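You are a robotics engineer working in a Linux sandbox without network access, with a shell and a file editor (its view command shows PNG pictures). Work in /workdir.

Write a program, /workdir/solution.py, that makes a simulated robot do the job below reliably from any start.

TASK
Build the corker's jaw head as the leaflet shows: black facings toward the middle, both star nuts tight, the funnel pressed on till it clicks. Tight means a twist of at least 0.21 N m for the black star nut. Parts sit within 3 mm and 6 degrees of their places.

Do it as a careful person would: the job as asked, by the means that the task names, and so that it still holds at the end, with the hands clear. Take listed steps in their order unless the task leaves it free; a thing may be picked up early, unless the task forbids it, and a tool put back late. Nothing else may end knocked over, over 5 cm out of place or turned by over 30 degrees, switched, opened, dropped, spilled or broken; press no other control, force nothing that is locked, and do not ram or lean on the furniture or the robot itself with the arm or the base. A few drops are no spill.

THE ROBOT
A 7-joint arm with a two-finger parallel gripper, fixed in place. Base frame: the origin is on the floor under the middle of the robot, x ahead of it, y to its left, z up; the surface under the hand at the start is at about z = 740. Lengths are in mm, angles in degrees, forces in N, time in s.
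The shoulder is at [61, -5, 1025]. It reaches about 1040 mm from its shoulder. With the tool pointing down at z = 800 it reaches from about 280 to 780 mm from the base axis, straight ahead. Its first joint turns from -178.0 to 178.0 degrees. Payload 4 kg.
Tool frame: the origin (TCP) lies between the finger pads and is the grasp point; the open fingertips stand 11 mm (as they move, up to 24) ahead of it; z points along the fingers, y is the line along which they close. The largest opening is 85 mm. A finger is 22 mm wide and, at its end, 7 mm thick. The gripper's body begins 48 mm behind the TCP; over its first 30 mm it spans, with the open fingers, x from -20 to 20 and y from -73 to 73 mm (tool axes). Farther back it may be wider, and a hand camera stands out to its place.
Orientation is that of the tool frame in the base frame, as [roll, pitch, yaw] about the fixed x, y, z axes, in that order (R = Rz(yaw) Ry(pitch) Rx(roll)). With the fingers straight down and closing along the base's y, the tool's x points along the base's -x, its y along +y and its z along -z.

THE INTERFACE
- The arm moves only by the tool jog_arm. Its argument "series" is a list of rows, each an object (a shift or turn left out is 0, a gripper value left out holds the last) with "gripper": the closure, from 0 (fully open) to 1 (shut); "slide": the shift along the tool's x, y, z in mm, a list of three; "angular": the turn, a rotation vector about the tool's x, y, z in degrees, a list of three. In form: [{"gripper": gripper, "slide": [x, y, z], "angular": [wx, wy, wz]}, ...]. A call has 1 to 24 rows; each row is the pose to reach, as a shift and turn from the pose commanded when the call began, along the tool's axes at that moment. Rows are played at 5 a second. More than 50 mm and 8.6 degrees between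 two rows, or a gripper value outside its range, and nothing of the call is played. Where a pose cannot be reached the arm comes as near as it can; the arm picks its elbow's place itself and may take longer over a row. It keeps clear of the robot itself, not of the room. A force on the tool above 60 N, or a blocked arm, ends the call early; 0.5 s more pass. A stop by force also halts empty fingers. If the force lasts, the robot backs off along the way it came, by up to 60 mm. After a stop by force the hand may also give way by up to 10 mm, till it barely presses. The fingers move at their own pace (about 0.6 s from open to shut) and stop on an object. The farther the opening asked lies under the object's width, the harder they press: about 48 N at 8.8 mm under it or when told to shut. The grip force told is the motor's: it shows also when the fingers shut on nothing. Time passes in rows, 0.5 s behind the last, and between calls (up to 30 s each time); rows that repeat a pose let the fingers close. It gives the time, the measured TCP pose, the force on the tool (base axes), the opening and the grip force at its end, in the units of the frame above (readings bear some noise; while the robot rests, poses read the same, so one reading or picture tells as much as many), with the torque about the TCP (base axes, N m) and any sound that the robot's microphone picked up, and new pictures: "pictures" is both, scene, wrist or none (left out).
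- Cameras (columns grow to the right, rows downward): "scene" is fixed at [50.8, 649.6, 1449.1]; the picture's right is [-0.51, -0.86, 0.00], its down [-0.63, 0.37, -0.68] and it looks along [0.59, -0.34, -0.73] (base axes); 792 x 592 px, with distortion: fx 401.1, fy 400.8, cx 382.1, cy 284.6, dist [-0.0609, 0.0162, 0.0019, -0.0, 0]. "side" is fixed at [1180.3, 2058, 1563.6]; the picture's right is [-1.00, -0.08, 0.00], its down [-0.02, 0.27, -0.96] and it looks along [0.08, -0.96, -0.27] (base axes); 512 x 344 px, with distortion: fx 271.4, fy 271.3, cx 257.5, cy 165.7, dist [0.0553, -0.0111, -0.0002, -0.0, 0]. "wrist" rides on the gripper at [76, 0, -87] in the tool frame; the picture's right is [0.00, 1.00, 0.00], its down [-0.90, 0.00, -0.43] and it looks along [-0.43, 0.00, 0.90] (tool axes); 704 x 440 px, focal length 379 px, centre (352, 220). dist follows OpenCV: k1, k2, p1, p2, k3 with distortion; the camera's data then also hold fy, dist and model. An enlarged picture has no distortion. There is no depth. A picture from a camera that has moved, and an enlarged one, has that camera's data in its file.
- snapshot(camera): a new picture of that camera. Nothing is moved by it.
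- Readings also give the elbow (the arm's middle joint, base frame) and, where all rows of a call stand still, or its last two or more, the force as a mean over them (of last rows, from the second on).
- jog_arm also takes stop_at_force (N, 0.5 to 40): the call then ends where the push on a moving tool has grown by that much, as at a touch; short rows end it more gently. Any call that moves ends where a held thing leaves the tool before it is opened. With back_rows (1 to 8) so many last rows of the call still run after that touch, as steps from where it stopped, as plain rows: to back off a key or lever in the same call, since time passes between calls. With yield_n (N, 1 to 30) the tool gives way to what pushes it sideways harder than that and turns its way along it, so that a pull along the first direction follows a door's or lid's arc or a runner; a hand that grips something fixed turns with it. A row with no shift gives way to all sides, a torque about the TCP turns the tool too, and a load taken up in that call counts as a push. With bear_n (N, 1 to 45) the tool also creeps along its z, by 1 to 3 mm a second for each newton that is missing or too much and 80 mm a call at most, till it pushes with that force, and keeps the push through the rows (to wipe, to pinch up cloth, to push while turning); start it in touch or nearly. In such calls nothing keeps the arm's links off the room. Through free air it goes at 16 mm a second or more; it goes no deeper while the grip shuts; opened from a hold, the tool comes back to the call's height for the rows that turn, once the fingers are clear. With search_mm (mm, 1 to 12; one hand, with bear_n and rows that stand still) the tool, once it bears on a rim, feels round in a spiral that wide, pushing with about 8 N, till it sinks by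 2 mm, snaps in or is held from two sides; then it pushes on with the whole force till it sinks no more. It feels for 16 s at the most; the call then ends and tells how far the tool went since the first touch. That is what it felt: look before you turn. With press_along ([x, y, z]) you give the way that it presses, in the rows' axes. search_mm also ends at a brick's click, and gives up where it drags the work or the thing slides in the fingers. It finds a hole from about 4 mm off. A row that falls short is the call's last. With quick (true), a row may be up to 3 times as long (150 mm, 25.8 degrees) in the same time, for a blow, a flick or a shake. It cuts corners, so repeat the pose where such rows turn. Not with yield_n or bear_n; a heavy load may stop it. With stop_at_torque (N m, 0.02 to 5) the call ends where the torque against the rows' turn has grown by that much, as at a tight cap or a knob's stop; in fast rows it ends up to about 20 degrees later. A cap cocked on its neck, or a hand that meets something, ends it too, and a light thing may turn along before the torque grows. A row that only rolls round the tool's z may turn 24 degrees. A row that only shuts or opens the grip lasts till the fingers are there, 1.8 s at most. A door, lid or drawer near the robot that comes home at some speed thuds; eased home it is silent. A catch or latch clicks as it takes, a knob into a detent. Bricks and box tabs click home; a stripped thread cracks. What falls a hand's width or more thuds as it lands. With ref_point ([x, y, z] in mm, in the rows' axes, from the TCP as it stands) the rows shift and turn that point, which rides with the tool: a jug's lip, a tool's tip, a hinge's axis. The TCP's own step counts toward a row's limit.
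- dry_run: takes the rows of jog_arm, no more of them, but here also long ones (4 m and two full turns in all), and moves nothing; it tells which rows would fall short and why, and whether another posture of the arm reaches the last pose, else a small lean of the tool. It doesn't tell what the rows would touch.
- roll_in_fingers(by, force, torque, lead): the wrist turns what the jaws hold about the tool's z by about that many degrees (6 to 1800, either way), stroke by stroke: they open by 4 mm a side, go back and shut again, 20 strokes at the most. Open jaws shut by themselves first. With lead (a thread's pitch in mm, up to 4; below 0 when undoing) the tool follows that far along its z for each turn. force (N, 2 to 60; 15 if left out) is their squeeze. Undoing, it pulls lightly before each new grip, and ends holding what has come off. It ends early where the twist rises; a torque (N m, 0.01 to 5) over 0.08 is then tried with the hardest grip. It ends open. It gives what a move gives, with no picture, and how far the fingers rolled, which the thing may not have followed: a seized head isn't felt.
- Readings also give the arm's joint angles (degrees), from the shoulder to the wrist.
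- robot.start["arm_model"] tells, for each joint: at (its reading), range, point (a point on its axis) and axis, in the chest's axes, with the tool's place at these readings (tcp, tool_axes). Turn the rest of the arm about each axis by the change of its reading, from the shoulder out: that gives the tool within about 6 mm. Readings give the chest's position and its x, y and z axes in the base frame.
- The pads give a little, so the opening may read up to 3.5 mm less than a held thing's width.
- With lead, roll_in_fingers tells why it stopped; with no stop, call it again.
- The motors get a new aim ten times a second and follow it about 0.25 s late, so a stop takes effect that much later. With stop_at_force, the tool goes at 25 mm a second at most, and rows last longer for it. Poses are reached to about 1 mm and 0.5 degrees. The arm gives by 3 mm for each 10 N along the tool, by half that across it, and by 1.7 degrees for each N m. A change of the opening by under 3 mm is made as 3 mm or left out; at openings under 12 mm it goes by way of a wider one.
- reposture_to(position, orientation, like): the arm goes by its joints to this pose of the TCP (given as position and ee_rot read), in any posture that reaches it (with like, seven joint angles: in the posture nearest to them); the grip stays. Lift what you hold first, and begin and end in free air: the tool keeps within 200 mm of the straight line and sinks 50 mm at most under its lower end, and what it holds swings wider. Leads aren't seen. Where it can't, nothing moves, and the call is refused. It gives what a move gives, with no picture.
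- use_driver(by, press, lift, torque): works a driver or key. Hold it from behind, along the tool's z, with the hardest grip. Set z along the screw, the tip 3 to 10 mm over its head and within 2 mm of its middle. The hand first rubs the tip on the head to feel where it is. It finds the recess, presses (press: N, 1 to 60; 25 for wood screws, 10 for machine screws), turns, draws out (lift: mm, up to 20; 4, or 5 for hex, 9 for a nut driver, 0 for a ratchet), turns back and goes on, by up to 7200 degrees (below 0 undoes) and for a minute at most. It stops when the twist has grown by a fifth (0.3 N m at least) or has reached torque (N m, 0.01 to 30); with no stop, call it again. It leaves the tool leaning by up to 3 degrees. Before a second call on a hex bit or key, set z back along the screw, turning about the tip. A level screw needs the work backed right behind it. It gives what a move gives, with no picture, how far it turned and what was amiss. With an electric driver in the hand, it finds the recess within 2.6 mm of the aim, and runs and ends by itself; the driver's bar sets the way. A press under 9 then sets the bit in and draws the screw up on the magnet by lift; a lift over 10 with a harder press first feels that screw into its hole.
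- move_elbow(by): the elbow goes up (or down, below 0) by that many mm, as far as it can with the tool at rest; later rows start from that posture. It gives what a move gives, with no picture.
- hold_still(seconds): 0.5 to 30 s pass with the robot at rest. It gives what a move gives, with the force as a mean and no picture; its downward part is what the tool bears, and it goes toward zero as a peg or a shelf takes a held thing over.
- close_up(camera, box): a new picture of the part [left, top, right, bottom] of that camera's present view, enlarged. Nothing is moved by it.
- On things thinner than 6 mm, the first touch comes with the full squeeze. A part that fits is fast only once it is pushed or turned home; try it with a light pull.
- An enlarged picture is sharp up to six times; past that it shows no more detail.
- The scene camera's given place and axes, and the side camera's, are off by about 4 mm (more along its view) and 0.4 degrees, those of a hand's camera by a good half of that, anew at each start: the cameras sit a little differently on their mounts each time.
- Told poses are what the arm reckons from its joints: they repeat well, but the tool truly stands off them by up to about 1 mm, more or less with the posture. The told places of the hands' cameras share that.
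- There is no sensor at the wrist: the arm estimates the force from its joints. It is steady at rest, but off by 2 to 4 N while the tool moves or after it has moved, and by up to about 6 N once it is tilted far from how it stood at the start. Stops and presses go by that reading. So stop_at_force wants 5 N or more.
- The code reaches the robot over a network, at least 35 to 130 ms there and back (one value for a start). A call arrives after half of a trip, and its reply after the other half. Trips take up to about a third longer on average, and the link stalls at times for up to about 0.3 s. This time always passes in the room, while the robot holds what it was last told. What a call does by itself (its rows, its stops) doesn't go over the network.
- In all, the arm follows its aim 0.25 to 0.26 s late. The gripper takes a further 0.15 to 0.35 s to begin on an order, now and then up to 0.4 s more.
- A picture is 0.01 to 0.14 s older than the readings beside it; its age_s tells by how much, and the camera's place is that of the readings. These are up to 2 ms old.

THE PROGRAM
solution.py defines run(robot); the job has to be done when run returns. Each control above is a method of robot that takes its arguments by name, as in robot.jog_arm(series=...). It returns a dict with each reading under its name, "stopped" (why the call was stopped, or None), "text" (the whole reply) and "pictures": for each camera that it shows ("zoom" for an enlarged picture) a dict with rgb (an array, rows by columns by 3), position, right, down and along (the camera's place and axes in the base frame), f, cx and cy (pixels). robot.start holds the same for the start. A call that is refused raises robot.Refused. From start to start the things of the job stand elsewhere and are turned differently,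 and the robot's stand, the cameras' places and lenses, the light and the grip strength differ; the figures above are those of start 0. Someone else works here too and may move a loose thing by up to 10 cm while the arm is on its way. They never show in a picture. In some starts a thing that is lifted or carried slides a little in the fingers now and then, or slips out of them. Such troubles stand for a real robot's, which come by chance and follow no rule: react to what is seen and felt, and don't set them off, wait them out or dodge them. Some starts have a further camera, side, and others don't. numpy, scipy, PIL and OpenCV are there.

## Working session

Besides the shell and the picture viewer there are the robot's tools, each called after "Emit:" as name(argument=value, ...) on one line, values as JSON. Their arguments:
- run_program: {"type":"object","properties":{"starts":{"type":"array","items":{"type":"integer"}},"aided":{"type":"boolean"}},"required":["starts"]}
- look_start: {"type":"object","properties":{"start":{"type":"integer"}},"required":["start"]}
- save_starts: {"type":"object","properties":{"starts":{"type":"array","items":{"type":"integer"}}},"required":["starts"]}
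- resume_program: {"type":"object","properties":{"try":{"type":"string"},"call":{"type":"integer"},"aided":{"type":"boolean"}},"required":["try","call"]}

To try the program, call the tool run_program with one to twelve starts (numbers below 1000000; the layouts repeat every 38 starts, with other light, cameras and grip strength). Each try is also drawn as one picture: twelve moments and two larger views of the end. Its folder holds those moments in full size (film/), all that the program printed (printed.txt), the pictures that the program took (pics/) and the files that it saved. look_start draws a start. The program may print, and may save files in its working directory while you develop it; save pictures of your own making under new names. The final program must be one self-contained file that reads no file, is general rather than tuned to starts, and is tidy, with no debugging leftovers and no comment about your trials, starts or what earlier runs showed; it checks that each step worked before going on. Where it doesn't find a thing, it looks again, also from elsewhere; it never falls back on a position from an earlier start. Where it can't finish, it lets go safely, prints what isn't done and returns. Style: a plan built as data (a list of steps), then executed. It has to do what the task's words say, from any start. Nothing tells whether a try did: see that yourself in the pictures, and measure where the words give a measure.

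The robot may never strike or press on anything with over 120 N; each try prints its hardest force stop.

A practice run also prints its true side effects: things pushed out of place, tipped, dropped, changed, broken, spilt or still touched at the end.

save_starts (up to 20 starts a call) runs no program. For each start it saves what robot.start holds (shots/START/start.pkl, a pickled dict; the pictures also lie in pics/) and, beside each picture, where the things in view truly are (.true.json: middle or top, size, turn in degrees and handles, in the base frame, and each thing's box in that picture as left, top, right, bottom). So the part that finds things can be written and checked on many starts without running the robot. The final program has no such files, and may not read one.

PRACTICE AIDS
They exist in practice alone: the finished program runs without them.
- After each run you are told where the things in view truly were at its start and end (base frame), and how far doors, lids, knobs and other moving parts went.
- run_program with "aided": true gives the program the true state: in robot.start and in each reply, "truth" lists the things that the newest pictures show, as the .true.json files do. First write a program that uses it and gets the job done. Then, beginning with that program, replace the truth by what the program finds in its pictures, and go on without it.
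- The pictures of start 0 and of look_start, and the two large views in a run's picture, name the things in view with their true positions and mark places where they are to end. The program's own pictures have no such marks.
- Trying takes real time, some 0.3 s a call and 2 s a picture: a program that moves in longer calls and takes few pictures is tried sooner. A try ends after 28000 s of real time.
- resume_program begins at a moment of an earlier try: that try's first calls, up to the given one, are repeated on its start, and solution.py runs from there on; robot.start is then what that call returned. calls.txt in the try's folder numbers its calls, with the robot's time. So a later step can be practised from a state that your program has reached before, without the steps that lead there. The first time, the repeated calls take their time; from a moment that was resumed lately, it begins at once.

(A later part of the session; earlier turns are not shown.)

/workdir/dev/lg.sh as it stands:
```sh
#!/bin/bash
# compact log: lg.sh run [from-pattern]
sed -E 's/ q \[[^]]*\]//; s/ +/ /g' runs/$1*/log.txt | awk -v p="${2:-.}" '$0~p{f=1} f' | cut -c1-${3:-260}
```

```bash
cd /workdir; for s in 1 3 4; do echo == $s; dev/lg.sh 020_start$s 'STEP funnel' 300 | grep -v housing | tail -9; done; grep -h -E 'twist' runs/020*/log.txt | cut -c1-140; grep -h -m1 'height' runs/020_start1/log.txt; grep -h -E '60 N|force on the tool (was|is|above|exc)' runs/020*/log.txt | cut -c1-400
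```

```text
== 1
 . 410 jog_ 1 [621.3, 99.3, 848.7] [180.0, -0.3, -0.4] F [-1.9, -0.9, 12.3] T 0.12 w 37.6 5.5 
 . 411 jog_ 1 [621.4, 99.0, 848.9] [180.0, -0.3, -0.5] F [0.2, -0.7, 6.5] T 0.1 w 36.7 2.5 
 . 412 jog_ 1 [621.5, 99.1, 849.0] [180.0, -0.2, -0.5] F [0.6, -0.9, 2.5] T 0.11 w 36.4 0.8 
 pressed 0.79 snap
 . 413 jog_ 2 [620.6, 98.6, 878.5] [179.9, -0.1, -0.5] F [2.2, 0.1, -1.2] T -0.08 w 40.0 0.0 stopped in row 2: the held thing left the tool; the commanded pose is now the measured one
TROUBLE the move was stopped: stopped in row 2: the held thing left the tool; the commanded pose is now the measured one
 . 414 jog_ 3 [620.3, 98.3, 978.6] [179.9, -0.1, -0.5] F [1.7, -1.2, -0.4] T 0.1 w 40.0 0.1 
 . 416 jog_ 1 [621.5, 98.4, 950.5] [180.0, -0.1, -0.5] F [1.8, -1.8, -0.6] T -0.06 w 40.0 0.0 
pics 72 cpu 13.62
== 3
 . 454 jog_ 1 [621.1, 151.7, 848.8] [179.9, -0.1, -0.3] F [-4.6, -0.8, 11.9] T 0.09 w 37.5 6.1 stops so far: 1, the hardest at 60 N
 . 455 jog_ 1 [621.1, 151.7, 849.0] [179.9, 0.0, -0.3] F [-2.4, -0.2, 5.6] T 0.06 w 36.8 2.9 stops so far: 1, the hardest at 60 N
 . 456 jog_ 1 [621.1, 151.7, 849.0] [179.9, 0.0, -0.3] F [-1.3, 0.4, 2.4] T 0.06 w 36.5 1.9 stops so far: 1, the hardest at 60 N
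 pressed 0.59 snap
 . 457 jog_ 2 [620.4, 151.5, 877.2] [179.9, 0.1, -0.3] F [-1.7, 0.8, -2.0] T 0.11 w 40.0 0.1 stops so far: 1, the hardest at 60 N | stopped in row 2: the held thing left the tool; the commanded pose is now the measured one
TROUBLE the move was stopped: stopped in row 2: the held thing left the tool; the commanded pose is now the measured one
 . 458 jog_ 3 [620.3, 152.1, 976.6] [179.9, 0.1, -0.3] F [-1.4, 1.4, -0.7] T 0.16 w 40.0 0.0 stops so far: 1, the hardest at 60 N
 . 460 jog_ 1 [620.5, 152.0, 949.5] [179.9, 0.1, -0.3] F [-1.0, 1.6, -0.8] T 0.23 w 40.0 0.1 stops so far: 1, the hardest at 60 N
pics 84 cpu 15.06
== 4
 . 380 jog_ 1 [570.5, -0.4, 850.2] [-179.8, -0.2, -0.4] F [-2.1, 0.0, 12.7] T -0.01 w 38.1 4.8 stops so far: 1, the hardest at 60 N
 . 381 jog_ 1 [570.7, -0.6, 850.6] [-179.9, -0.1, -0.5] F [-0.5, -0.7, 5.2] T -0.02 w 37.7 1.9 stops so far: 1, the hardest at 60 N
 . 382 jog_ 1 [570.5, -0.5, 850.7] [-179.9, 0.0, -0.5] F [0.5, -0.7, 1.9] T -0.01 w 37.4 1.1 stops so far: 1, the hardest at 60 N
 pressed 1.19 
 . 383 jog_ 1 [569.7, -0.3, 861.0] [-179.9, 0.2, -0.5] F [-1.0, 0.0, -1.5] T -0.17 w 40.0 0.1 stops so far: 1, the hardest at 60 N | stopped in row 1: the held thing left the tool; the commanded pose is now the measured one
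TROUBLE the move was stopped: stopped in row 1: the held thing left the tool; the commanded pose is now the measured one
 . 384 jog_ 3 [569.6, -0.1, 961.1] [-179.9, 0.2, -0.5] F [-0.8, -1.1, -0.7] T -0.15 w 40.0 0.0 stops so far: 1, the hardest at 60 N
 . 386 jog_ 1 [569.8, -0.3, 950.3] [-179.9, 0.3, -0.5] F [0.1, 0.7, 0.1] T 0.13 w 40.0 0.0 stops so far: 1, the hardest at 60 N
pics 69 cpu 11.92
   . 297 roll 0 {'by': 1800, 'force': 15, 'torque': 0.3, 'lead': 1.25} [621.7, 173.8, 831.1] [-179.9, 0.7, -84.6] F [1.8, -0.5, -1.6] T -0.0
  twists [-0.05, -0.06, 0.02, -0.01, -0.01, -0.03, -0.07, -0.1, -0.03, -0.11, -0.11, -0.03]
  twists [0.4, 0.26, 0.09, 0.48, 0.51, 0.61, 0.47, 0.23, 0.11, 0.29, 0.44, 0.48]
  twist 0.46 -0.06
   . 358 roll 0 {'by': 1800, 'force': 15, 'torque': 0.3, 'lead': 1.25} [620.6, 22.9, 833.1] [179.4, -1.0, -81.0] F [1.9, -0.2, -1.2] T 0.07 
  twists [0.0, 0.02, 0.0, 0.06, -0.04, 0.0, 0.03, 0.06, 0.06, 0.08, 0.03, 0.05]
  twists [0.51, 0.12, 0.05, 0.34, 0.16, 0.51, 0.54, 0.26, 0.35, -0.06, 0.41, 0.5]
  twist 0.3 0.04
   . 355 roll 0 {'by': 1800, 'force': 15, 'torque': 0.3, 'lead': 1.25} [620.7, 226.5, 829.2] [-179.8, 0.5, -82.5] F [-1.1, 0.0, -2.1] T 0.22
  twists [0.08, 0.19, -0.05, -0.02, 0.1, 0.1, 0.12, -0.07, 0.04, 0.02, 0.08, 0.13]
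  twists [0.21, 0.38, 0.37, 0.52, 0.65, 0.67, 0.64, 0.4, 0.33, 0.17, 0.56, 0.78]
  twist 0.47 0.06
   . 402 roll 0 {'by': 1800, 'force': 15, 'torque': 0.3, 'lead': 1.25} [620.4, 75.1, 829.9] [179.6, -0.8, -83.9] F [-1.6, 1.4, -1.4] T 0.09 
  twists [0.2, 0.24, 0.2, 0.07, 0.16, 0.15, 0.06, 0.18, 0.05, 0.05, -0.06, 0.06]
  twists [0.32, 0.26, 0.52, 0.42, 0.58, 0.62, 0.66, 0.24, 0.19, 0.25, 0.56, 0.55]
  twist 0.37 0.08
   . 281 roll 0 {'by': 1800, 'force': 15, 'torque': 0.3, 'lead': 1.25} [570.4, 74.9, 828.9] [-179.9, 0.1, -83.7] F [-0.3, -0.8, 0.9] T -0.08
  twists [-0.18, -0.12, -0.06, -0.25, -0.1, -0.08, -0.22, -0.25, -0.09, -0.14, -0.08, -0.09]
  twists [-0.09, 0.11, 0.4, 0.22, 0.0, 0.53, 0.25, 0.32, 0.0, 0.08, 0.38, 0.22]
  twist 0.37 -0.14
   . 328 roll 0 {'by': 1800, 'force': 15, 'torque': 0.3, 'lead': 1.25} [569.1, -76.1, 830.1] [-179.0, 0.7, -97.2] F [-0.8, -1.1, -1.0] T -0.
  twists [-0.12, -0.08, -0.2, 0.06, -0.06, -0.07, -0.07, -0.27, -0.13, -0.11, -0.2, -0.09]
  twists [0.27, 0.14, 0.04, 0.3, 0.51, 0.44, 0.36, 0.22, 0.21, 0.09, 0.48, 0.3]
  twist 0.43 -0.1
   . 285 roll 0 {'by': 1800, 'force': 15, 'torque': 0.3, 'lead': 1.25} [570.2, 77.0, 829.7] [-179.9, 0.8, -92.2] F [-1.7, -0.6, 1.5] T -0.02
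  twists [0.15, 0.01, -0.02, -0.02, -0.04, 0.05, 0.06, 0.03, 0.15, -0.07, 0.01, 0.04]
  twists [0.09, 0.38, 0.53, 0.38, 0.59, 0.5, 0.53, 0.33, 0.12, 0.35, 0.46, 0.34]
  twist 0.38 0.02
  height [ 0.33 -1.64  6.4 ] ['stopped', 'text', 'time', 'position', 'ee_rot', 'force', 'mean force', 'ft_torque', 'width', 'gripper_force', 'joint angles', 'elbow', 'chest position', 'chest axes', 'fingers rolled', 'strokes', 'truth', 'pictures']
   . 80 jog_ 5 {'bear_n': 25, 'search_mm': 2} [621.3, 150.6, 785.0] [-179.9, 0.1, 0.3] F [-3.2, -0.1, 0.8] T 0.18 w 22.8 40.0 q [33, 55, 36, 76, -34, 59, 9] mean force: [-2.58, -0.04, 7.74] | the tool went since the first touch: [0.4, 0.7, -0.1] | stops so far: 1, the hardest at 60 N | stopped in row 5: the force on the tool passed its limit at 60 N (the readings are from after the stop); the comm
   . 81 jog_ 1  [621.3, 150.4, 784.8] [-180.0, 0.1, 0.3] F [-1.5, 0.1, -0.1] T 0.34 w 28.8 0.1 q [33, 55, 36, 76, -34, 59, 9] mean force: [-1.66, 0.31, 0.34] | stops so far: 1, the hardest at 60 N
   . 82 jog_ 1  [621.9, 150.3, 798.6] [-179.9, 0.0, 0.3] F [-0.7, 2.3, -1.9] T 0.07 w 28.8 0.0 q [33, 54, 36, 75, -34, 60, 8] stops so far: 1, the hardest at 60 N
   . 83 jog_ 1  [622.0, 150.3, 798.6] [-179.9, 0.0, 0.3] F [-0.4, 2.3, -1.9] T 0.08 w 0.0 33.0 q [33, 54, 36, 75, -34, 60, 8] mean force: [-0.57, 2.42, -1.96] | stops so far: 1, the hardest at 60 N
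   . 84 jog_ 1  [620.7, 150.4, 798.4] [-179.9, 0.0, 0.3] F [0.1, 1.0, -2.4] T 0.07 w 0.0 33.0 q [33, 54, 36, 76, -34, 60, 8] stops so far: 1, the hardest at 60 N
   . 85 jog_ 6 {'stop_at_force': 6} [620.9, 150.1, 784.3] [-179.9, 0.0, 0.3] F [0.0, 0.4, 0.0] T 0.19 w 0.0 32.7 q [33, 55, 35, 76, -34, 58, 9] stops so far: 1, the hardest at 60 N
   . 86 jog_ 10 {'bear_n': 40} [621.2, 150.2, 784.0] [-179.7, -0.2, 0.3] F [-13.1, -2.9, 40.0] T 0.15 w 0.0 31.0 q [32, 55, 35, 76, -34, 58, 9] mean force: [-10.33, -2.28, 31.94] | stops so far: 1, the hardest at 60 N
   . 87 jog_ 1  [621.2, 150.2, 784.1] [-179.8, -0.2, 0.3] F [-5.2, -1.2, 19.0] T 0.2 w 0.0 30.7 q [32, 55, 35, 76, -34, 58, 8] stops so far: 1, the hardest at 60 N
   . 88 jog_ 1  [621.3, 150.3, 784.2] [-179.9, -0.1, 0.3] F [-0.9, -0.2, 7.4] T 0.15 w 0.0 31.1 q [32, 55, 35, 76, -34, 58, 8] stops so far: 1, the hardest at 60 N
   . 89 jog_ 1  [621.3, 150.3, 784.2] [-179.9, -0.1, 0.3] F [0.4, 0.0, 4.1] T 0.21 w 0.0 30.7 q [32, 55, 35, 76, -34, 58, 8] stops so far: 1, the hardest at 60 N
   . 90 jog_ 1  [620.5, 150.5, 784.2] [-179.9, 0.0, 0.3] F [-0.1, -0.1, 1.3] T 0.12 w 0.0 31.0 q [32, 55, 35, 76, -34, 58, 8] stops so far: 1, the hardest at 60 N
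   . 91 jog_ 2  [619.9, 150.7, 813.3] [-179.9, 0.0, 0.3] F [-0.9, -1.2, -0.6] T -0.07 w 0.0 33.1 q [33, 53, 36, 75, -32, 61, 7] stops so far: 1, the hardest at 60 N
   . 92 jog_ 1  [620.2, 150.4, 813.5] [-179.9, 0.0, 0.3] F [-0.7, -1.2, 0.4] T -0.09 w 40.0 0.1 q [33, 53, 36, 75, -32, 61, 7] mean force: [-0.79, -1.16, 0.24] | stops so far: 1, the hardest at 60 N
   . 94 jog_ 2  [620.0, 150.6, 862.4] [180.0, 0.0, 0.3] F [-1.1, -0.1, -1.8] T 0.1 w 40.0 0.0 q [33, 49, 37, 72, -29, 67, 5] stops so far: 1, the hardest at 60 N
   . 95 jog_ 7  [406.4, 269.2, 861.6] [-179.9, -0.1, -8.5] F [-0.7, 1.6, -1.4] T 0.0 w 40.0 0.1 q [66, 35, 43, 104, -30, 52, -17] stops so far: 1, the hardest at 60 N
   . 96 jog_ 2  [406.2, 269.3, 807.1] [179.9, 0.1, -8.5] F [-0.4, 0.4, -1.2] T 0.23 w 40.0 0.0 q [63, 40, 38, 107, -35, 44, -13] stops so far: 1, the hardest at 60 N
   . 98 jog_ 1  [408.4, 268.5, 807.6] [180.0, 0.1, -8.0] F [-0.3, 0.5, -0.6] T 0.28 w 40.0 0.1 q [62, 40, 38, 107, -34, 44, -13] stops so far: 1, the hardest at 60 N
   . 99 jog_ 11 {'stop_at_force': 10} [408.5, 268.8, 781.6] [180.0, 0.1, -8.0] F [0.3, 0.5, 0.4] T 0.04 w 40.0 0.1 q [61, 43, 35, 108, -37, 41, -11] stops so far: 1, the hardest at 60 N
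   . 100 jog_ 1  [408.2, 268.7, 781.5] [180.0, -0.5, -8.0] F [-2.2, -0.9, -1.9] T -0.06 w 18.0 31.0 q [61, 42, 36, 108, -37, 40, -11] mean force: [-1.19, -0.52, -1.63] | stops so far: 1, the hardest at 60 N
   . 101 jog_ 3  [407.7, 268.2, 842.2] [180.0, -0.4, -8.0] F [-2.1, 1.2, -2.8] T 0.08 w 18.0 30.7 q [65, 37, 42, 106, -31, 49, -15] stops so far: 1, the hardest at 60 N
   . 102 jog_ 2  [407.5, 269.0, 880.0] [180.0, -0.4, -8.0] F [-0.2, 0.4, -2.8] T 0.22 w 18.0 30.6 q [67, 33, 44, 103, -28, 54, -19] stops so far: 1, the hardest at 60 N
   . 103 jog_ 13  [643.1, 150.1, 879.6] [-180.0, -0.4, 89.8] F [-0.9, 0.4, -2.8] T 0.2 w 18.0 30.3 q [22, 48, 17, 65, -14, 68, 84] stops so far: 1, the hardest at 60 N
   . 104 jog_ 2  [642.5, 151.0, 838.4] [-180.0, -0.4, 89.7] F [-2.3, 1.2, -2.8] T -0.01 w 18.0 30.9 q [22, 50, 16, 68, -14, 63, 84] stops so far: 1, the hardest at 60 N
   . 106 jog_ 1  [642.2, 148.8, 834.6] [180.0, -0.4, 90.2] F [-0.5, 0.9, -3.9] T 0.02 w 18.0 30.3 q [21, 50, 16, 68, -14, 62, 85] stops so far: 1, the hardest at 60 N
   . 107 jog_ 7 {'stop_at_force': 7} [642.3, 148.9, 818.3] [-179.9, -0.3, 90.2] F [0.2, -0.6, -3.6] T -0.08 w 18.0 30.5 q [21, 51, 15, 69, -14, 60, 85] stops so far: 1, the hardest at 60 N
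   . 108 jog_ 1  [642.4, 148.7, 819.2] [180.0, -0.3, 90.2] F [-0.2, -0.7, -3.3] T -0.1 w 18.0 31.0 q [21, 51, 15, 69, -14, 60, 85] stops so far: 1, the hardest at 60 N
   . 109 jog_ 6 {'stop_at_force': 6.0} [641.7, 148.9, 812.8] [-179.9, -0.3, 90.2] F [0.3, 0.9, -1.6] T -0.03 w 18.0 30.9 q [21, 52, 15, 69, -14, 60, 85] stops so far: 1, the hardest at 60 N
   . 110 jog_ 1  [643.5, 150.1, 812.6] [-179.7, -0.6, 90.5] F [-2.9, 0.1, -2.9] T -0.08 w 18.0 31.3 q [21, 52, 15, 68, -14, 60, 85] stops so far: 1, the hardest at 60 N
   . 111 jog_ 5 {'stop_at_force': 18} [643.6, 150.2, 802.3] [-179.8, -0.6, 90.5] F [-3.9, 1.4, -1.0] T -0.01 w 18.0 30.2 q [21, 53, 15, 69, -14, 59, 86] stops so far: 1, the hardest at 60 N
   . 112 jog_ 1  [644.1, 150.2, 801.8] [179.8, -0.5, 90.5] F [-1.1, 1.8, -0.9] T 0.16 w 23.5 0.0 q [21, 53, 15, 69, -14, 58, 85] mean force: [-1.79, 1.5, -1.02] | stops so far: 1, the hardest at 60 N
   . 113 jog_ 2  [643.7, 149.7, 845.4] [179.8, -0.4, 90.5] F [-0.3, -0.3, -1.8] T -0.03 w 23.5 0.0 q [21, 49, 15, 67, -13, 63, 85] stops so far: 1, the hardest at 60 N
   . 115 jog_ 1  [643.6, 150.9, 864.5] [179.7, -0.5, 90.5] F [-0.6, 0.2, -1.5] T 0.18 w 40.5 0.1 q [22, 48, 16, 66, -14, 66, 85] stops so far: 1, the hardest at 60 N
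   . 116 jog_ 12  [588.6, 564.6, 864.3] [-180.0, -10.2, 30.4] F [-0.1, 0.4, 0.0] T -0.03 w 40.5 0.1 q [48, 77, 28, 2, -25, 90, -16] stops so far: 1, the hardest at 60 N
   . 117 jog_ 2  [589.1, 565.8, 810.6] [-180.0, -10.1, 30.5] F [-0.2, 1.6, -2.3] T -0.09 w 40.5 0.1 q [51, 76, 27, 16, -24, 79, -13] stops so far: 1, the hardest at 60 N
   . 119 jog_ 1  [589.7, 567.4, 809.9] [-180.0, -10.1, 30.0] F [-1.1, 1.3, -0.8] T -0.03 w 40.5 0.1 q [51, 76, 27, 14, -24, 80, -14] stops so far: 1, the hardest at 60 N
   . 120 jog_ 15 {'stop_at_force': 10} [590.5, 566.5, 774.1] [-180.0, -10.1, 30.0] F [-0.8, 0.4, -1.3] T 0.21 w 40.5 0.0 q [51, 78, 27, 18, -24, 75, -13] stops so far: 1, the hardest at 60 N
   . 121 jog_ 1  [590.5, 566.7, 774.6] [-180.0, -10.1, 30.0] F [-0.4, 0.2, -1.4] T 0.18 w 18.0 33.9 q [51, 78, 27, 18, -24, 75, -13] mean force: [-0.74, 0.61, -1.45] | stops so far: 1, the hardest at 60 N
   . 122 jog_ 3  [590.2, 566.2, 833.4] [-179.9, -10.1, 29.9] F [-2.2, -0.1, -3.5] T -0.02 w 18.0 34.4 q [50, 76, 27, 9, -23, 84, -15] stops so far: 1, the hardest at 60 N
   . 123 jog_ 2  [588.3, 566.0, 865.0] [179.9, -10.5, 30.0] F [-2.0, 1.0, -3.5] T 0.07 w 18.0 33.9 q [48, 77, 37, 1, -34, 91, -17] stops so far: 1, the hardest at 60 N
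   . 124 jog_ 4  [461.2, 549.7, 865.9] [-179.9, -10.1, 35.9] F [-1.9, -0.1, -2.5] T 0.04 w 18.0 33.8 q [70, 55, 37, 58, -31, 64, -2] stops so far: 1, the hardest at 60 N
   . 125 jog_ 2  [459.9, 549.3, 785.9] [-179.8, -10.0, 35.8] F [-1.2, 1.3, -3.0] T -0.05 w 18.0 33.9 q [69, 60, 34, 63, -32, 54, 0] stops so far: 1, the hardest at 60 N
   . 126 jog_ 6 {'stop_at_force': 6} [459.7, 549.8, 774.6] [-179.8, -10.1, 35.9] F [-1.5, 0.6, 0.9] T 0.05 w 18.0 34.3 q [69, 61, 33, 63, -33, 53, 0] stops so far: 1, the hardest at 60 N
   . 127 jog_ 1  [459.4, 549.6, 772.8] [-179.8, -10.0, 36.4] F [-1.7, -0.9, -1.2] T 0.25 w 32.5 0.1 q [69, 61, 33, 63, -33, 53, 0] mean force: [-1.6, -0.5, -0.55] | stops so far: 1, the hardest at 60 N
   . 128 jog_ 3  [459.2, 549.3, 833.2] [-179.9, -10.0, 36.4] F [-0.9, -0.3, -0.5] T 0.06 w 32.5 0.0 q [70, 57, 36, 61, -32, 60, 0] stops so far: 1, the hardest at 60 N
   . 129 jog_ 2  [459.4, 549.7, 862.4] [-179.9, -10.0, 36.4] F [-1.2, 0.8, -1.2] T 0.12 w 40.5 0.2 q [70, 55, 36, 59, -30, 63, -1] stops so far: 1, the hardest at 60 N
   . 130 jog_ 2  [456.0, 546.4, 862.3] [179.7, 0.0, 35.9] F [-0.4, -0.1, -1.8] T 0.12 w 40.5 0.1 q [64, 62, 35, 41, -30, 82, -6] stops so far: 1, the hardest at 60 N
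   . 131 jog_ 2  [454.6, 546.6, 807.7] [179.8, 0.0, 35.9] F [-0.7, 1.6, -1.7] T 0.05 w 40.5 0.0 q [65, 65, 33, 45, -31, 75, -4] stops so far: 1, the hardest at 60 N
   . 133 jog_ 1  [454.8, 547.6, 807.9] [179.8, 0.0, 35.9] F [-0.4, 0.1, -1.5] T 0.09 w 40.5 0.0 q [65, 65, 33, 45, -31, 75, -5] stops so far: 1, the hardest at 60 N
   . 134 jog_ 11 {'stop_at_force': 10} [455.1, 547.8, 782.1] [179.8, 0.0, 35.9] F [-1.5, -0.8, -0.9] T 0.02 w 40.5 0.0 q [64, 67, 32, 46, -31, 73, -4] stops so far: 1, the hardest at 60 N
   . 135 jog_ 1  [455.2, 547.7, 782.3] [-180.0, 0.2, 35.9] F [-1.4, 0.9, -2.0] T 0.02 w 18.0 35.5 q [64, 67, 32, 46, -31, 73, -4] mean force: [-1.18, 0.47, -1.46] | stops so far: 1, the hardest at 60 N
   . 136 jog_ 3  [455.5, 547.1, 841.4] [-180.0, 0.2, 35.9] F [0.1, 0.3, -2.5] T 0.25 w 18.0 35.2 q [64, 63, 34, 42, -31, 80, -5] stops so far: 1, the hardest at 60 N
   . 137 jog_ 2  [455.1, 547.2, 879.9] [-180.0, 0.3, 36.0] F [-1.2, 0.6, -2.6] T 0.23 w 18.0 35.3 q [63, 61, 34, 38, -30, 85, -6] stops so far: 1, the hardest at 60 N
   . 138 jog_ 18  [622.3, 173.9, 879.7] [179.8, 0.3, 180.0] F [-1.7, 0.1, -3.3] T -0.02 w 18.0 35.1 q [19, 45, 4, 69, -3, 65, 165] stops so far: 1, the hardest at 60 N
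   . 139 jog_ 2  [621.1, 173.3, 838.3] [-179.9, 0.3, 179.9] F [-1.7, 0.8, -1.6] T 0.12 w 18.0 34.7 q [19, 48, 4, 71, -3, 59, 165] stops so far: 1, the hardest at 60 N
< truncated lines 114-817 >
...0.12 w 15.8 30.4 q [1, 37, 3, 101, -3, 41, 5] stops so far: 1, the hardest at 60 N
   . 226 jog_ 5 {'stop_at_force': 18} [524.8, -9.0, 801.9] [-179.9, 0.0, 0.4] F [-1.2, -0.8, 4.3] T 0.06 w 15.8 30.6 q [1, 38, 3, 101, -3, 39, 5] stops so far: 1, the hardest at 60 N
   . 227 jog_ 1  [524.4, -8.9, 800.6] [179.9, -0.4, 0.4] F [-0.9, -0.1, 3.0] T 0.1 w 20.5 0.0 q [1, 38, 3, 102, -3, 39, 4] mean force: [-1.39, -0.36, 3.7] | stops so far: 1, the hardest at 60 N
   . 228 jog_ 2  [525.3, -8.1, 843.2] [179.9, -0.4, 0.4] F [0.2, 0.8, 0.3] T -0.05 w 20.5 0.0 q [1, 34, 4, 100, -3, 45, 4] stops so far: 1, the hardest at 60 N
   . 230 jog_ 1  [524.7, -8.4, 862.7] [179.9, -0.5, 0.4] F [-1.0, -0.3, 0.9] T 0.08 w 37.4 0.2 q [1, 32, 4, 98, -2, 48, 4] stops so far: 1, the hardest at 60 N
   . 231 jog_ 11  [626.2, -358.4, 865.5] [180.0, 0.1, -9.1] F [-1.0, 0.3, 1.6] T 0.0 w 37.4 0.1 q [-30, 59, 6, 42, -5, 78, 25] stops so far: 1, the hardest at 60 N
   . 232 jog_ 2  [626.0, -358.3, 807.4] [180.0, 0.1, -9.1] F [-0.9, 1.0, 2.9] T -0.05 w 37.4 0.0 q [-30, 62, 6, 46, -5, 71, 26] stops so far: 1, the hardest at 60 N
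   . 234 jog_ 1  [626.8, -359.0, 807.0] [180.0, 0.1, -9.1] F [0.1, -0.6, 1.0] T -0.02 w 37.4 0.1 q [-30, 62, 6, 46, -5, 71, 25] stops so far: 1, the hardest at 60 N
   . 235 jog_ 11 {'stop_at_force': 10} [627.3, -357.8, 781.1] [180.0, 0.1, -9.1] F [-1.9, -0.7, 1.8] T 0.06 w 37.4 0.1 q [-30, 64, 6, 47, -5, 68, 25] stops so far: 1, the hardest at 60 N
   . 236 jog_ 1  [627.4, -357.9, 781.5] [180.0, 0.1, -9.1] F [-1.3, -0.7, 2.2] T 0.07 w 15.8 32.0 q [-30, 64, 6, 47, -5, 68, 25] mean force: [-1.57, -0.7, 1.99] | stops so far: 1, the hardest at 60 N
   . 237 jog_ 3  [626.8, -358.3, 841.5] [180.0, 0.2, -9.1] F [0.8, -1.1, 0.6] T 0.09 w 15.8 31.5 q [-30, 60, 6, 44, -5, 75, 25] stops so far: 1, the hardest at 60 N
   . 238 jog_ 2  [627.4, -358.0, 879.3] [180.0, 0.1, -9.1] F [-0.6, 1.2, 1.3] T 0.05 w 15.8 31.7 q [-30, 59, 6, 40, -5, 80, 25] stops so far: 1, the hardest at 60 N
   . 239 jog_ 13  [578.7, -44.3, 878.5] [179.9, 0.5, 90.5] F [0.1, -0.5, 2.0] T 0.01 w 15.8 31.3 q [-14, 38, -16, 85, 12, 57, 85] stops so far: 1, the hardest at 60 N
   . 240 jog_ 2  [578.9, -44.1, 837.6] [179.9, 0.4, 90.4] F [-0.9, 0.8, 2.3] T 0.04 w 15.8 32.1 q [-14, 42, -15, 87, 13, 52, 84] stops so far: 1, the hardest at 60 N
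   . 242 jog_ 1  [579.2, -48.2, 834.1] [-180.0, 0.4, 90.3] F [-0.3, 0.5, 2.0] T 0.01 w 15.8 32.0 q [-14, 42, -15, 87, 13, 51, 84] stops so far: 1, the hardest at 60 N
   . 243 jog_ 7 {'stop_at_force': 7} [579.4, -47.5, 818.3] [179.8, 0.0, 90.3] F [-1.3, -1.4, 2.8] T 0.09 w 15.8 31.6 q [-14, 43, -15, 88, 14, 49, 84] stops so far: 1, the hardest at 60 N
   . 244 jog_ 1  [579.1, -45.2, 818.5] [179.8, 0.0, 90.3] F [-0.8, -0.4, 2.1] T 0.06 w 15.8 31.3 q [-14, 43, -15, 88, 14, 49, 84] stops so far: 1, the hardest at 60 N
   . 245 jog_ 6 {'stop_at_force': 6.0} [579.2, -45.4, 812.4] [179.8, 0.0, 90.3] F [-0.7, -0.1, 1.6] T 0.03 w 15.8 32.3 q [-14, 44, -15, 88, 14, 48, 84] stops so far: 1, the hardest at 60 N
   . 246 jog_ 5 {'stop_at_force': 18} [579.0, -45.3, 802.5] [179.8, -0.1, 90.3] F [1.1, -0.1, 5.2] T 0.11 w 15.8 31.9 q [-14, 45, -15, 89, 14, 47, 83] stops so far: 1, the hardest at 60 N
   . 247 jog_ 1  [579.1, -45.4, 801.5] [-179.7, 0.1, 90.3] F [-1.0, -1.0, 2.3] T 0.01 w 20.9 0.1 q [-14, 45, -15, 88, 14, 48, 83] mean force: [-0.24, -0.72, 3.66] | stops so far: 1, the hardest at 60 N
   . 248 jog_ 2  [579.2, -46.0, 843.3] [-179.8, 0.1, 90.3] F [-0.2, -0.2, 1.3] T 0.04 w 20.9 0.0 q [-14, 41, -16, 86, 13, 53, 84] stops so far: 1, the hardest at 60 N
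   . 250 jog_ 1  [579.1, -46.0, 854.0] [-179.8, 0.1, 90.3] F [-1.0, -0.5, 2.0] T 0.03 w 78.5 0.1 q [-14, 41, -16, 86, 13, 55, 84] stops so far: 1, the hardest at 60 N
   . 251 jog_ 7  [696.2, -241.4, 853.4] [-179.8, -0.1, 52.2] F [-0.1, -0.7, 1.8] T 0.07 w 78.5 0.0 q [-22, 62, -6, 38, 6, 79, 70] stops so far: 1, the hardest at 60 N
   . 252 jog_ 2  [695.7, -241.9, 799.0] [-180.0, 0.0, 52.3] F [-0.1, 0.2, 2.4] T 0.02 w 78.5 0.1 q [-23, 65, -6, 42, 6, 72, 70] stops so far: 1, the hardest at 60 N
   . 254 jog_ 1  [695.7, -241.7, 799.3] [179.9, 0.0, 52.3] F [-1.0, -0.8, 2.2] T -0.01 w 78.5 0.0 q [-23, 65, -6, 42, 6, 72, 70] stops so far: 1, the hardest at 60 N
   . 255 jog_ 11 {'stop_at_force': 10} [695.0, -240.8, 772.4] [-180.0, 0.0, 52.3] F [-0.8, -0.2, 3.1] T 0.09 w 78.5 0.1 q [-23, 66, -6, 44, 6, 69, 70] stops so far: 1, the hardest at 60 N
   . 256 jog_ 1  [695.3, -241.0, 772.7] [-180.0, 0.0, 51.8] F [0.4, 1.2, 4.8] T 0.04 w 56.2 34.5 q [-23, 66, -6, 44, 6, 69, 69] mean force: [-0.19, 0.5, 4.18] | stops so far: 1, the hardest at 60 N
   . 257 jog_ 3  [694.6, -241.7, 831.5] [-180.0, 0.0, 51.8] F [-0.6, -1.2, 0.4] T 0.09 w 56.2 35.0 q [-23, 63, -6, 41, 6, 76, 70] stops so far: 1, the hardest at 60 N
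   . 258 jog_ 2  [695.0, -241.9, 868.8] [-180.0, 0.0, 51.8] F [0.4, -0.7, -1.0] T 0.03 w 56.2 34.5 q [-22, 61, -6, 37, 6, 81, 70] stops so far: 1, the hardest at 60 N
   . 259 jog_ 18  [569.8, 0.5, 868.3] [179.8, -0.1, -89.4] F [-0.2, 0.6, -1.2] T -0.02 w 56.2 35.0 q [15, 38, 25, 88, -18, 57, -73] stops so far: 1, the hardest at 60 N
   . 260 jog_ 1  [569.7, 0.0, 834.1] [-180.0, 0.0, -89.8] F [-0.3, -0.9, -1.0] T 0.04 w 56.2 35.6 q [15, 41, 25, 91, -21, 52, -72] stops so far: 1, the hardest at 60 N
   . 262 jog_ 1  [570.2, -0.0, 830.2] [-180.0, 0.0, -89.9] F [-0.6, -0.2, 0.8] T -0.04 w 56.2 35.3 q [15, 41, 25, 91, -21, 51, -71] stops so far: 1, the hardest at 60 N
   . 263 jog_ 7 {'stop_at_force': 8} [570.1, 0.0, 822.1] [-180.0, 0.0, -89.9] F [-1.8, -0.4, 0.2] T 0.21 w 56.2 34.7 q [15, 42, 25, 91, -22, 50, -71] stops so far: 1, the hardest at 60 N
   . 264 jog_ 5 {'stop_at_force': 8} [570.3, 0.0, 812.3] [180.0, 0.0, -89.5] F [-1.6, 1.6, 2.9] T -0.03 w 56.2 34.6 q [14, 43, 24, 92, -22, 49, -71] stops so far: 1, the hardest at 60 N
   . 265 jog_ 1 {'stop_at_force': 18} [570.3, -0.1, 812.3] [180.0, 0.0, -89.5] F [-2.2, 0.7, 6.6] T 0.14 w 56.2 34.8 q [15, 43, 24, 92, -22, 49, -71] stops so far: 1, the hardest at 60 N
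   . 266 jog_ 1  [570.1, -0.1, 812.4] [179.9, 0.0, -89.5] F [0.0, 1.4, 2.5] T 0.15 w 61.6 0.1 q [15, 43, 24, 92, -22, 49, -71] mean force: [-0.02, 1.46, 1.96] | stops so far: 1, the hardest at 60 N
   . 267 jog_ 2  [569.8, -0.5, 851.4] [180.0, 0.0, -89.5] F [-0.5, -0.2, 2.1] T 0.03 w 61.6 0.0 q [15, 40, 26, 90, -20, 54, -72] stops so far: 1, the hardest at 60 N
   . 269 jog_ 1  [569.8, -0.5, 861.1] [180.0, 0.0, -89.5] F [1.1, -1.8, 0.2] T 0.09 w 52.6 0.0 q [16, 39, 26, 89, -20, 56, -72] stops so far: 1, the hardest at 60 N
   . 270 jog_ 12  [449.8, -60.2, 861.4] [179.9, 0.0, 2.2] F [0.1, -0.2, 1.1] T 0.02 w 52.6 0.1 q [-7, 25, 2, 112, -1, 42, 12] stops so far: 1, the hardest at 60 N
   . 271 jog_ 2  [449.8, -59.9, 805.0] [-180.0, 0.1, 2.2] F [-0.5, -2.0, 1.8] T 0.13 w 52.6 0.1 q [-7, 32, 1, 115, -1, 32, 12] stops so far: 1, the hardest at 60 N
   . 273 jog_ 1  [449.8, -60.0, 807.0] [179.9, 0.0, 2.7] F [-1.1, -1.5, 2.2] T 0.09 w 52.6 0.0 q [-7, 32, 1, 115, -1, 32, 13] stops so far: 1, the hardest at 60 N
   . 274 jog_ 16 {'stop_at_force': 10} [450.1, -59.5, 768.4] [180.0, 0.0, 2.7] F [0.6, 0.0, 0.9] T 0.05 w 52.6 0.1 q [-7, 37, 1, 116, -1, 26, 13] stops so far: 1, the hardest at 60 N
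   . 275 jog_ 1  [450.1, -59.5, 768.4] [180.0, 0.0, 3.0] F [0.2, 1.0, 2.1] T 0.08 w 29.5 42.7 q [-7, 37, 1, 116, -1, 26, 13] mean force: [0.37, 0.46, 1.46] | stops so far: 1, the hardest at 60 N
   . 276 jog_ 3  [449.6, -59.6, 828.1] [179.9, 0.0, 3.1] F [0.0, -0.3, 2.0] T 0.08 w 29.5 42.1 q [-7, 29, 1, 114, -1, 36, 13] stops so far: 1, the hardest at 60 N
   . 277 jog_ 2  [449.9, -59.8, 873.3] [179.9, 0.0, 3.1] F [-0.3, 0.0, 0.3] T -0.07 w 29.5 42.4 q [-7, 24, 1, 111, -1, 44, 12] stops so far: 1, the hardest at 60 N
   . 278 jog_ 5  [569.9, 76.3, 871.8] [180.0, -0.1, 0.3] F [0.4, -0.2, 0.9] T 0.03 w 29.5 42.6 q [9, 37, 2, 87, -1, 55, -6] stops so far: 1, the hardest at 60 N
   . 279 jog_ 1  [569.9, 77.1, 841.6] [-179.9, -0.2, 0.3] F [-0.6, -0.7, 1.5] T 0.05 w 29.5 41.7 q [9, 39, 2, 89, -1, 51, -6] stops so far: 1, the hardest at 60 N
   . 281 jog_ 1  [570.6, 76.4, 837.7] [-179.9, 0.0, 0.3] F [-0.9, -2.0, 1.3] T 0.03 w 29.5 42.7 q [9, 40, 2, 88, -1, 50, -6] stops so far: 1, the hardest at 60 N
   . 282 jog_ 9 {'stop_at_force': 6} [570.8, 76.4, 834.2] [-179.9, -0.2, 0.3] F [-0.2, -0.2, 2.7] T 0.04 w 29.5 41.6 q [9, 40, 2, 89, -1, 50, -6] stops so far: 1, the hardest at 60 N | stopped in row 4: the force on the tool changed by as much as was asked; the commanded pose now lies on the row's line, as far along as the tool got
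   . 283 roll 0 {'by': 1800, 'force': 15, 'torque': 0.3, 'lead': 1.25} [570.7, 75.7, 831.8] [179.4, -0.4, 170.0] F [1.7, -1.4, 1.3] T 0.07 w 44.3 0.0 q [35, 48, 48, 90, -41, 60, -165] mean force: [1.3, -1.01, 1.16] | stops so far: 1, the hardest at 60 N | fingers rolled: 910.0 | strokes: 6
   . 284 roll 0 {'by': 1800, 'force': 15, 'torque': 0.3, 'lead': 1.25} [569.9, 76.3, 829.7] [179.3, -0.3, 169.9] F [-0.2, 0.1, 1.5] T 0.04 w 43.9 0.1 q [35, 48, 48, 90, -41, 60, -165] mean force: [-0.23, 0.1, 1.22] | stops so far: 1, the hardest at 60 N | fingers rolled: 720.0 | strokes: 5
   . 285 roll 0 {'by': 1800, 'force': 15, 'torque': 0.3, 'lead': 1.25} [570.2, 77.0, 829.7] [-179.9, 0.8, -92.2] F [-1.7, -0.6, 1.5] T -0.02 w 43.6 0.1 q [22, 42, 24, 90, -21, 52, -82] mean force: [-1.78, -0.31, 1.27] | stops so far: 1, the hardest at 60 N | fingers rolled: 296.0 | strokes: 4 | stopped: the twist at the wrist rose to the torque asked for
   . 286 jog_ 1  [570.2, 77.0, 829.6] [-180.0, 0.8, -92.2] F [-1.7, -0.5, 1.5] T -0.02 w 43.6 0.1 q [22, 42, 24, 90, -21, 52, -82] mean force: [-1.78, -0.58, 1.49] | stops so far: 1, the hardest at 60 N
   . 287 jog_ 17  [570.4, 75.9, 827.3] [179.9, 0.1, 40.4] F [0.1, 0.3, 1.6] T 0.01 w 43.6 0.0 q [1, 42, -10, 89, 9, 49, 24] stops so far: 1, the hardest at 60 N
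   . 288 jog_ 2  [570.0, 76.1, 826.8] [180.0, 0.1, 34.2] F [-0.7, -0.9, 1.6] T 0.15 w 43.6 0.1 q [2, 41, -9, 89, 8, 49, 19] stops so far: 1, the hardest at 60 N
   . 289 jog_ 2  [570.1, 76.5, 826.9] [180.0, 0.1, 28.2] F [0.6, -0.6, 1.1] T 0.01 w 43.6 0.0 q [3, 41, -7, 89, 6, 49, 14] stops so far: 1, the hardest at 60 N
   . 290 jog_ 2  [570.0, 76.7, 826.9] [180.0, 0.1, 22.2] F [0.9, -0.6, 1.9] T -0.02 w 43.6 0.1 q [4, 41, -6, 89, 5, 49, 9] stops so far: 1, the hardest at 60 N
   . 291 jog_ 2  [569.6, 76.9, 826.5] [-180.0, 0.2, 16.0] F [-0.6, 0.1, 1.6] T -0.02 w 43.6 0.1 q [5, 41, -4, 89, 3, 49, 4] stops so far: 1, the hardest at 60 N
   . 292 jog_ 2  [569.7, 76.6, 826.5] [-180.0, 0.2, 10.2] F [0.2, -0.5, 2.2] T -0.04 w 43.6 0.0 q [6, 41, -2, 89, 2, 49, 0] stops so far: 1, the hardest at 60 N
   . 293 jog_ 2  [569.7, 76.4, 826.5] [-180.0, 0.2, 4.2] F [0.0, -1.0, 2.0] T 0.05 w 43.6 0.1 q [7, 41, -1, 89, 1, 49, -4] stops so far: 1, the hardest at 60 N
   . 294 jog_ 2  [569.6, 76.3, 826.4] [180.0, 0.2, -1.8] F [-0.5, -0.1, 0.6] T 0.06 w 43.6 0.0 q [8, 41, 0, 89, 0, 49, -9] stops so far: 1, the hardest at 60 N
   . 295 jog_ 2  [569.7, 76.8, 826.3] [-180.0, 0.2, -7.7] F [0.4, -1.0, 1.7] T 0.03 w 43.6 0.0 q [9, 41, 2, 89, -1, 49, -14] stops so far: 1, the hardest at 60 N
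   . 296 jog_ 2  [569.5, 76.6, 826.6] [-180.0, 0.2, -13.8] F [-0.6, 0.1, -0.3] T 0.15 w 43.6 0.2 q [10, 41, 3, 89, -3, 49, -19] stops so far: 1, the hardest at 60 N
   . 297 jog_ 2  [569.5, 76.4, 826.5] [180.0, 0.2, -19.8] F [-0.8, -0.9, 1.0] T -0.07 w 43.6 0.0 q [11, 41, 5, 89, -4, 49, -24] stops so far: 1, the hardest at 60 N
   . 298 jog_ 2  [569.7, 76.7, 826.6] [-180.0, 0.2, -25.7] F [0.3, -0.8, 1.0] T 0.01 w 43.6 0.2 q [12, 41, 6, 89, -6, 49, -29] stops so far: 1, the hardest at 60 N
   . 299 jog_ 2  [569.9, 76.7, 826.7] [-179.9, 0.2, -32.1] F [-1.3, 1.0, 0.7] T 0.04 w 43.6 0.1 q [13, 41, 8, 89, -7, 49, -34] stops so far: 1, the hardest at 60 N
   . 300 jog_ 10  [570.3, 75.8, 827.4] [-180.0, 0.1, 40.2] F [0.2, -0.9, 3.1] T 0.1 w 43.6 0.1 q [1, 42, -10, 89, 9, 50, 24] stops so far: 1, the hardest at 60 N
   . 301 jog_ 1  [569.8, 75.8, 827.3] [179.9, 0.2, 40.1] F [-0.7, -2.5, 3.6] T 0.01 w 29.5 42.5 q [2, 42, -10, 89, 9, 50, 23] mean force: [-0.08, -1.24, 2.54] | stops so far: 1, the hardest at 60 N
   . 302 jog_ 2  [570.8, 76.8, 827.3] [179.9, -0.2, 34.2] F [2.0, -2.4, 1.1] T 0.09 w 29.2 42.7 q [2, 41, -9, 89, 8, 49, 19] stops so far: 1, the hardest at 60 N
   . 303 jog_ 2  [570.6, 76.7, 827.3] [180.0, -0.2, 28.4] F [1.3, -2.0, 2.9] T 0.38 w 28.8 42.7 q [3, 41, -7, 89, 6, 49, 14] stops so far: 1, the hardest at 60 N
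   . 304 jog_ 2  [570.4, 76.5, 827.3] [179.9, -0.3, 22.7] F [1.7, -2.5, 2.2] T 0.53 w 28.4 43.1 q [4, 41, -6, 89, 5, 49, 10] stops so far: 1, the hardest at 60 N
   . 305 jog_ 2  [570.2, 76.1, 827.2] [-180.0, -0.2, 16.8] F [2.0, -2.7, 2.3] T 0.38 w 28.8 43.0 q [5, 41, -4, 89, 3, 49, 5] stops so far: 1, the hardest at 60 N
   . 306 jog_ 2  [570.1, 76.1, 827.2] [180.0, -0.3, 11.0] F [3.1, -1.7, 0.2] T 0.59 w 28.8 42.6 q [6, 41, -2, 89, 2, 48, 0] stops so far: 1, the hardest at 60 N
   . 307 jog_ 2  [569.8, 76.1, 827.2] [-180.0, -0.2, 5.1] F [1.9, -3.2, 2.2] T 0.5 w 29.2 42.6 q [7, 41, -1, 89, 1, 49, -4] stops so far: 1, the hardest at 60 N
   . 308 jog_ 2  [569.6, 76.4, 827.2] [-179.9, -0.2, -1.2] F [0.3, 0.1, 1.0] T 0.53 w 29.5 42.7 q [8, 41, 0, 89, 0, 49, -9] stops so far: 1, the hardest at 60 N
   . 309 jog_ 2  [569.5, 76.5, 827.2] [-179.9, -0.2, -7.3] F [-0.2, -1.1, 2.0] T 0.33 w 29.5 42.6 q [9, 41, 2, 89, -1, 49, -14] stops so far: 1, the hardest at 60 N
   . 310 jog_ 2  [569.6, 76.6, 827.2] [-179.9, -0.2, -13.8] F [1.6, -0.7, 2.0] T 0.12 w 29.2 42.3 q [10, 41, 3, 89, -3, 49, -19] stops so far: 1, the hardest at 60 N
   . 311 jog_ 2  [569.7, 76.7, 827.2] [-179.9, -0.2, -19.4] F [0.4, -0.2, 1.0] T 0.35 w 28.4 43.0 q [11, 41, 5, 90, -4, 49, -24] stops so far: 1, the hardest at 60 N
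   . 312 jog_ 2  [569.8, 76.7, 827.2] [-179.8, -0.3, -25.1] F [0.4, -0.1, 1.3] T 0.46 w 29.2 42.5 q [12, 41, 6, 90, -5, 49, -28] stops so far: 1, the hardest at 60 N
   . 313 jog_ 2  [569.7, 76.9, 827.1] [-179.8, 0.2, -31.2] F [-1.9, -0.4, 2.8] T 0.34 w 29.5 42.6 q [13, 41, 8, 89, -7, 49, -33] stops so far: 1, the hardest at 60 N
   . 314 jog_ 1  [569.6, 76.8, 827.1] [-179.8, 0.2, -31.8] F [-0.6, 0.4, 2.2] T 0.05 w 44.3 0.1 q [13, 41, 8, 89, -7, 49, -33] mean force: [-0.8, 0.34, 2.17] | stops so far: 1, the hardest at 60 N
   . 315 jog_ 2  [569.6, 76.4, 870.1] [-179.7, 0.2, -31.8] F [0.7, -1.2, 0.5] T 0.06 w 44.3 0.0 q [13, 37, 8, 87, -7, 55, -34] stops so far: 1, the hardest at 60 N
   . 317 jog_ 3  [569.8, 76.8, 970.0] [180.0, -0.1, -31.8] F [0.7, 1.0, 0.5] T 0.03 w 44.3 0.1 q [14, 31, 9, 78, -5, 70, -35] stops so far: 1, the hardest at 60 N
   . 319 jog_ 1  [569.5, 77.1, 949.2] [179.9, 0.0, -31.8] F [-0.1, -0.7, 2.1] T -0.06 w 44.3 0.1 q [14, 32, 9, 80, -5, 67, -35] stops so far: 1, the hardest at 60 N
```

```bash
cd /workdir; dev/lg.sh 020_start2 'STEP jaw 2' 220 | grep -v housing | tail -14; echo; dev/lg.sh 020_start6 'STEP jaw 2' 220 | tail -9; echo;  dev/lg.sh 020_start5 'STEP star nut 2' 220 | tail -9; grep 'fit.*nut' runs/020_start5/log.txt
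```

```text
 inhand 128 [0.69 0.38 0.21] [ 0.02 -2.64 -0. ] 0.98
 hoff [ 0.23 -0.09 0. ] 0.06 0.69
 . 129 jog_ 1 [620.1, 70.3, 834.7] [-179.8, -2.3, 179.9] F [1.5, -0.9, -1.6] T 0.12 w 18.0 37.5 
 . 130 jog_ 7 {'stop_at_force': 7} [620.7, 70.2, 819.5] [-179.8, -2.3, 179.9] F [0.8, -1.7, -2.2] T 0.03 w 18.0 37.0 
 . 131 jog_ 1 [622.1, 70.1, 819.5] [179.7, -2.6, 179.9] F [-0.4, -1.1, -2.9] T 0.03 w 18.0 36.7 
 . 132 jog_ 6 {'stop_at_force': 6.0} [622.5, 70.0, 812.6] [179.7, -2.8, 179.9] F [-2.5, -0.8, -0.9] T 0.17 w 18.0 37.0 
 tap 0.4 -1.5 [ 0.2 -1.33 9.76]
 . 133 jog_ 1 [622.3, 71.3, 812.5] [179.8, -2.7, 179.9] F [-1.6, -1.6, -2.3] T 0.19 w 18.0 37.1 
 . 134 jog_ 5 {'stop_at_force': 18} [622.2, 72.0, 804.7] [-179.9, -2.6, 179.9] F [-1.0, -0.9, 2.7] T 0.12 w 18.0 37.1 
 bed 2.5 [-0.01 0.48 1.81]
TROUBLE the jaw sticks on its way down
 . 135 jog_ 3 [621.7, 72.0, 902.7] [-179.8, -2.4, 179.9] F [0.9, 0.8, -2.7] T 0.14 w 18.0 36.9 
 . 137 jog_ 2 [621.4, 72.0, 950.1] [-179.8, -2.4, 179.8] F [0.3, 0.5, -2.2] T 0.02 w 18.0 37.3 
pics 41 cpu 8.78

 fit 102 jaw [769.21 107.77 755.06 59.68 0. ] 1.0
 . 103 jog_ 1 [769.1, 107.5, 802.7] [180.0, 0.2, -30.1] F [-1.5, -0.6, 0.1] T 0.1 w 66.0 0.1 
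 . 104 jog_ 13 {'stop_at_force': 10} [769.0, 108.0, 771.8] [180.0, 0.2, -30.1] F [0.8, 0.9, 0.8] T 0.23 w 66.0 0.1 
 . 105 jog_ 1 [769.0, 108.1, 772.0] [-179.9, 0.2, -30.1] F [0.3, 0.7, 1.6] T 0.23 w 44.0 31.6 mean force: [0.52, 0.73, 1.37]
 . 106 jog_ 3 [769.6, 108.0, 832.9] [180.0, 0.2, -30.1] F [-0.3, -1.3, -0.9] T 0.02 w 34.8 0.2 stopped in row 3: the held thing left the tool; the commanded pose is now the measured one
TROUBLE the move was stopped: stopped in row 3: the held thing left the tool; the commanded pose is now the measured one
 . 107 jog_ 3 [767.4, 107.3, 888.0] [-179.8, -0.1, -30.1] F [1.2, 1.4, 0.3] T 0.05 w 34.8 0.0 out of reach, approached as far as the arm can: row 2 (row 2: joint 4 at its end (1 is at the shoulder); short by 12.0 mm and 
 . 109 jog_ 2 [765.4, 107.7, 906.0] [-179.6, -0.6, -30.1] F [0.3, 1.1, -1.5] T 0.07 w 34.8 0.1 out of reach, approached as far as the arm can: row 1 (row 1: joint 4 at its end (1 is at the shoulder); short by 10.0 mm and
pics 35 cpu 7.27

STEP star nut 2 tight
TROUBLE the star nut cannot be reached
 . 317 jog_ 3 [569.8, 76.8, 970.0] [180.0, -0.1, -31.8] F [0.7, 1.0, 0.5] T 0.03 w 44.3 0.1 stops so far: 1, the hardest at 60 N
 . 319 jog_ 1 [569.5, 77.1, 949.2] [179.9, 0.0, -31.8] F [-0.1, -0.7, 2.1] T -0.06 w 44.3 0.1 stops so far: 1, the hardest at 60 N
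pics 69 cpu 11.87
  fit 31 star nut [449.83 -60.15 747.76   2.15   0.  ] 1.0
  fit 41 star nut [ 694.95 -249.05  747.76   13.4     0.  ] 0.35
  fit 43 star nut [ 694.37 -181.    747.76   52.09    0.  ] 0.2
  fit 44 star nut [ 643.63 -253.92  747.76   19.72    0.  ] 0.16
  fit 45 star nut [ 709.31 -169.71  747.76    3.59    0.  ] 0.25
  fit 46 star nut [708.86  13.19 747.76  13.58   0.  ] 0.28
  fit 56 star nut [1024.05 -128.96  747.76   22.58    0.  ] 0.55
  fit 57 star nut [ 981.22 -292.06  747.76   32.71    0.  ] 0.18
  fit 272 star nut [450.06 -59.65 747.76   2.91   0.  ] 1.0
```

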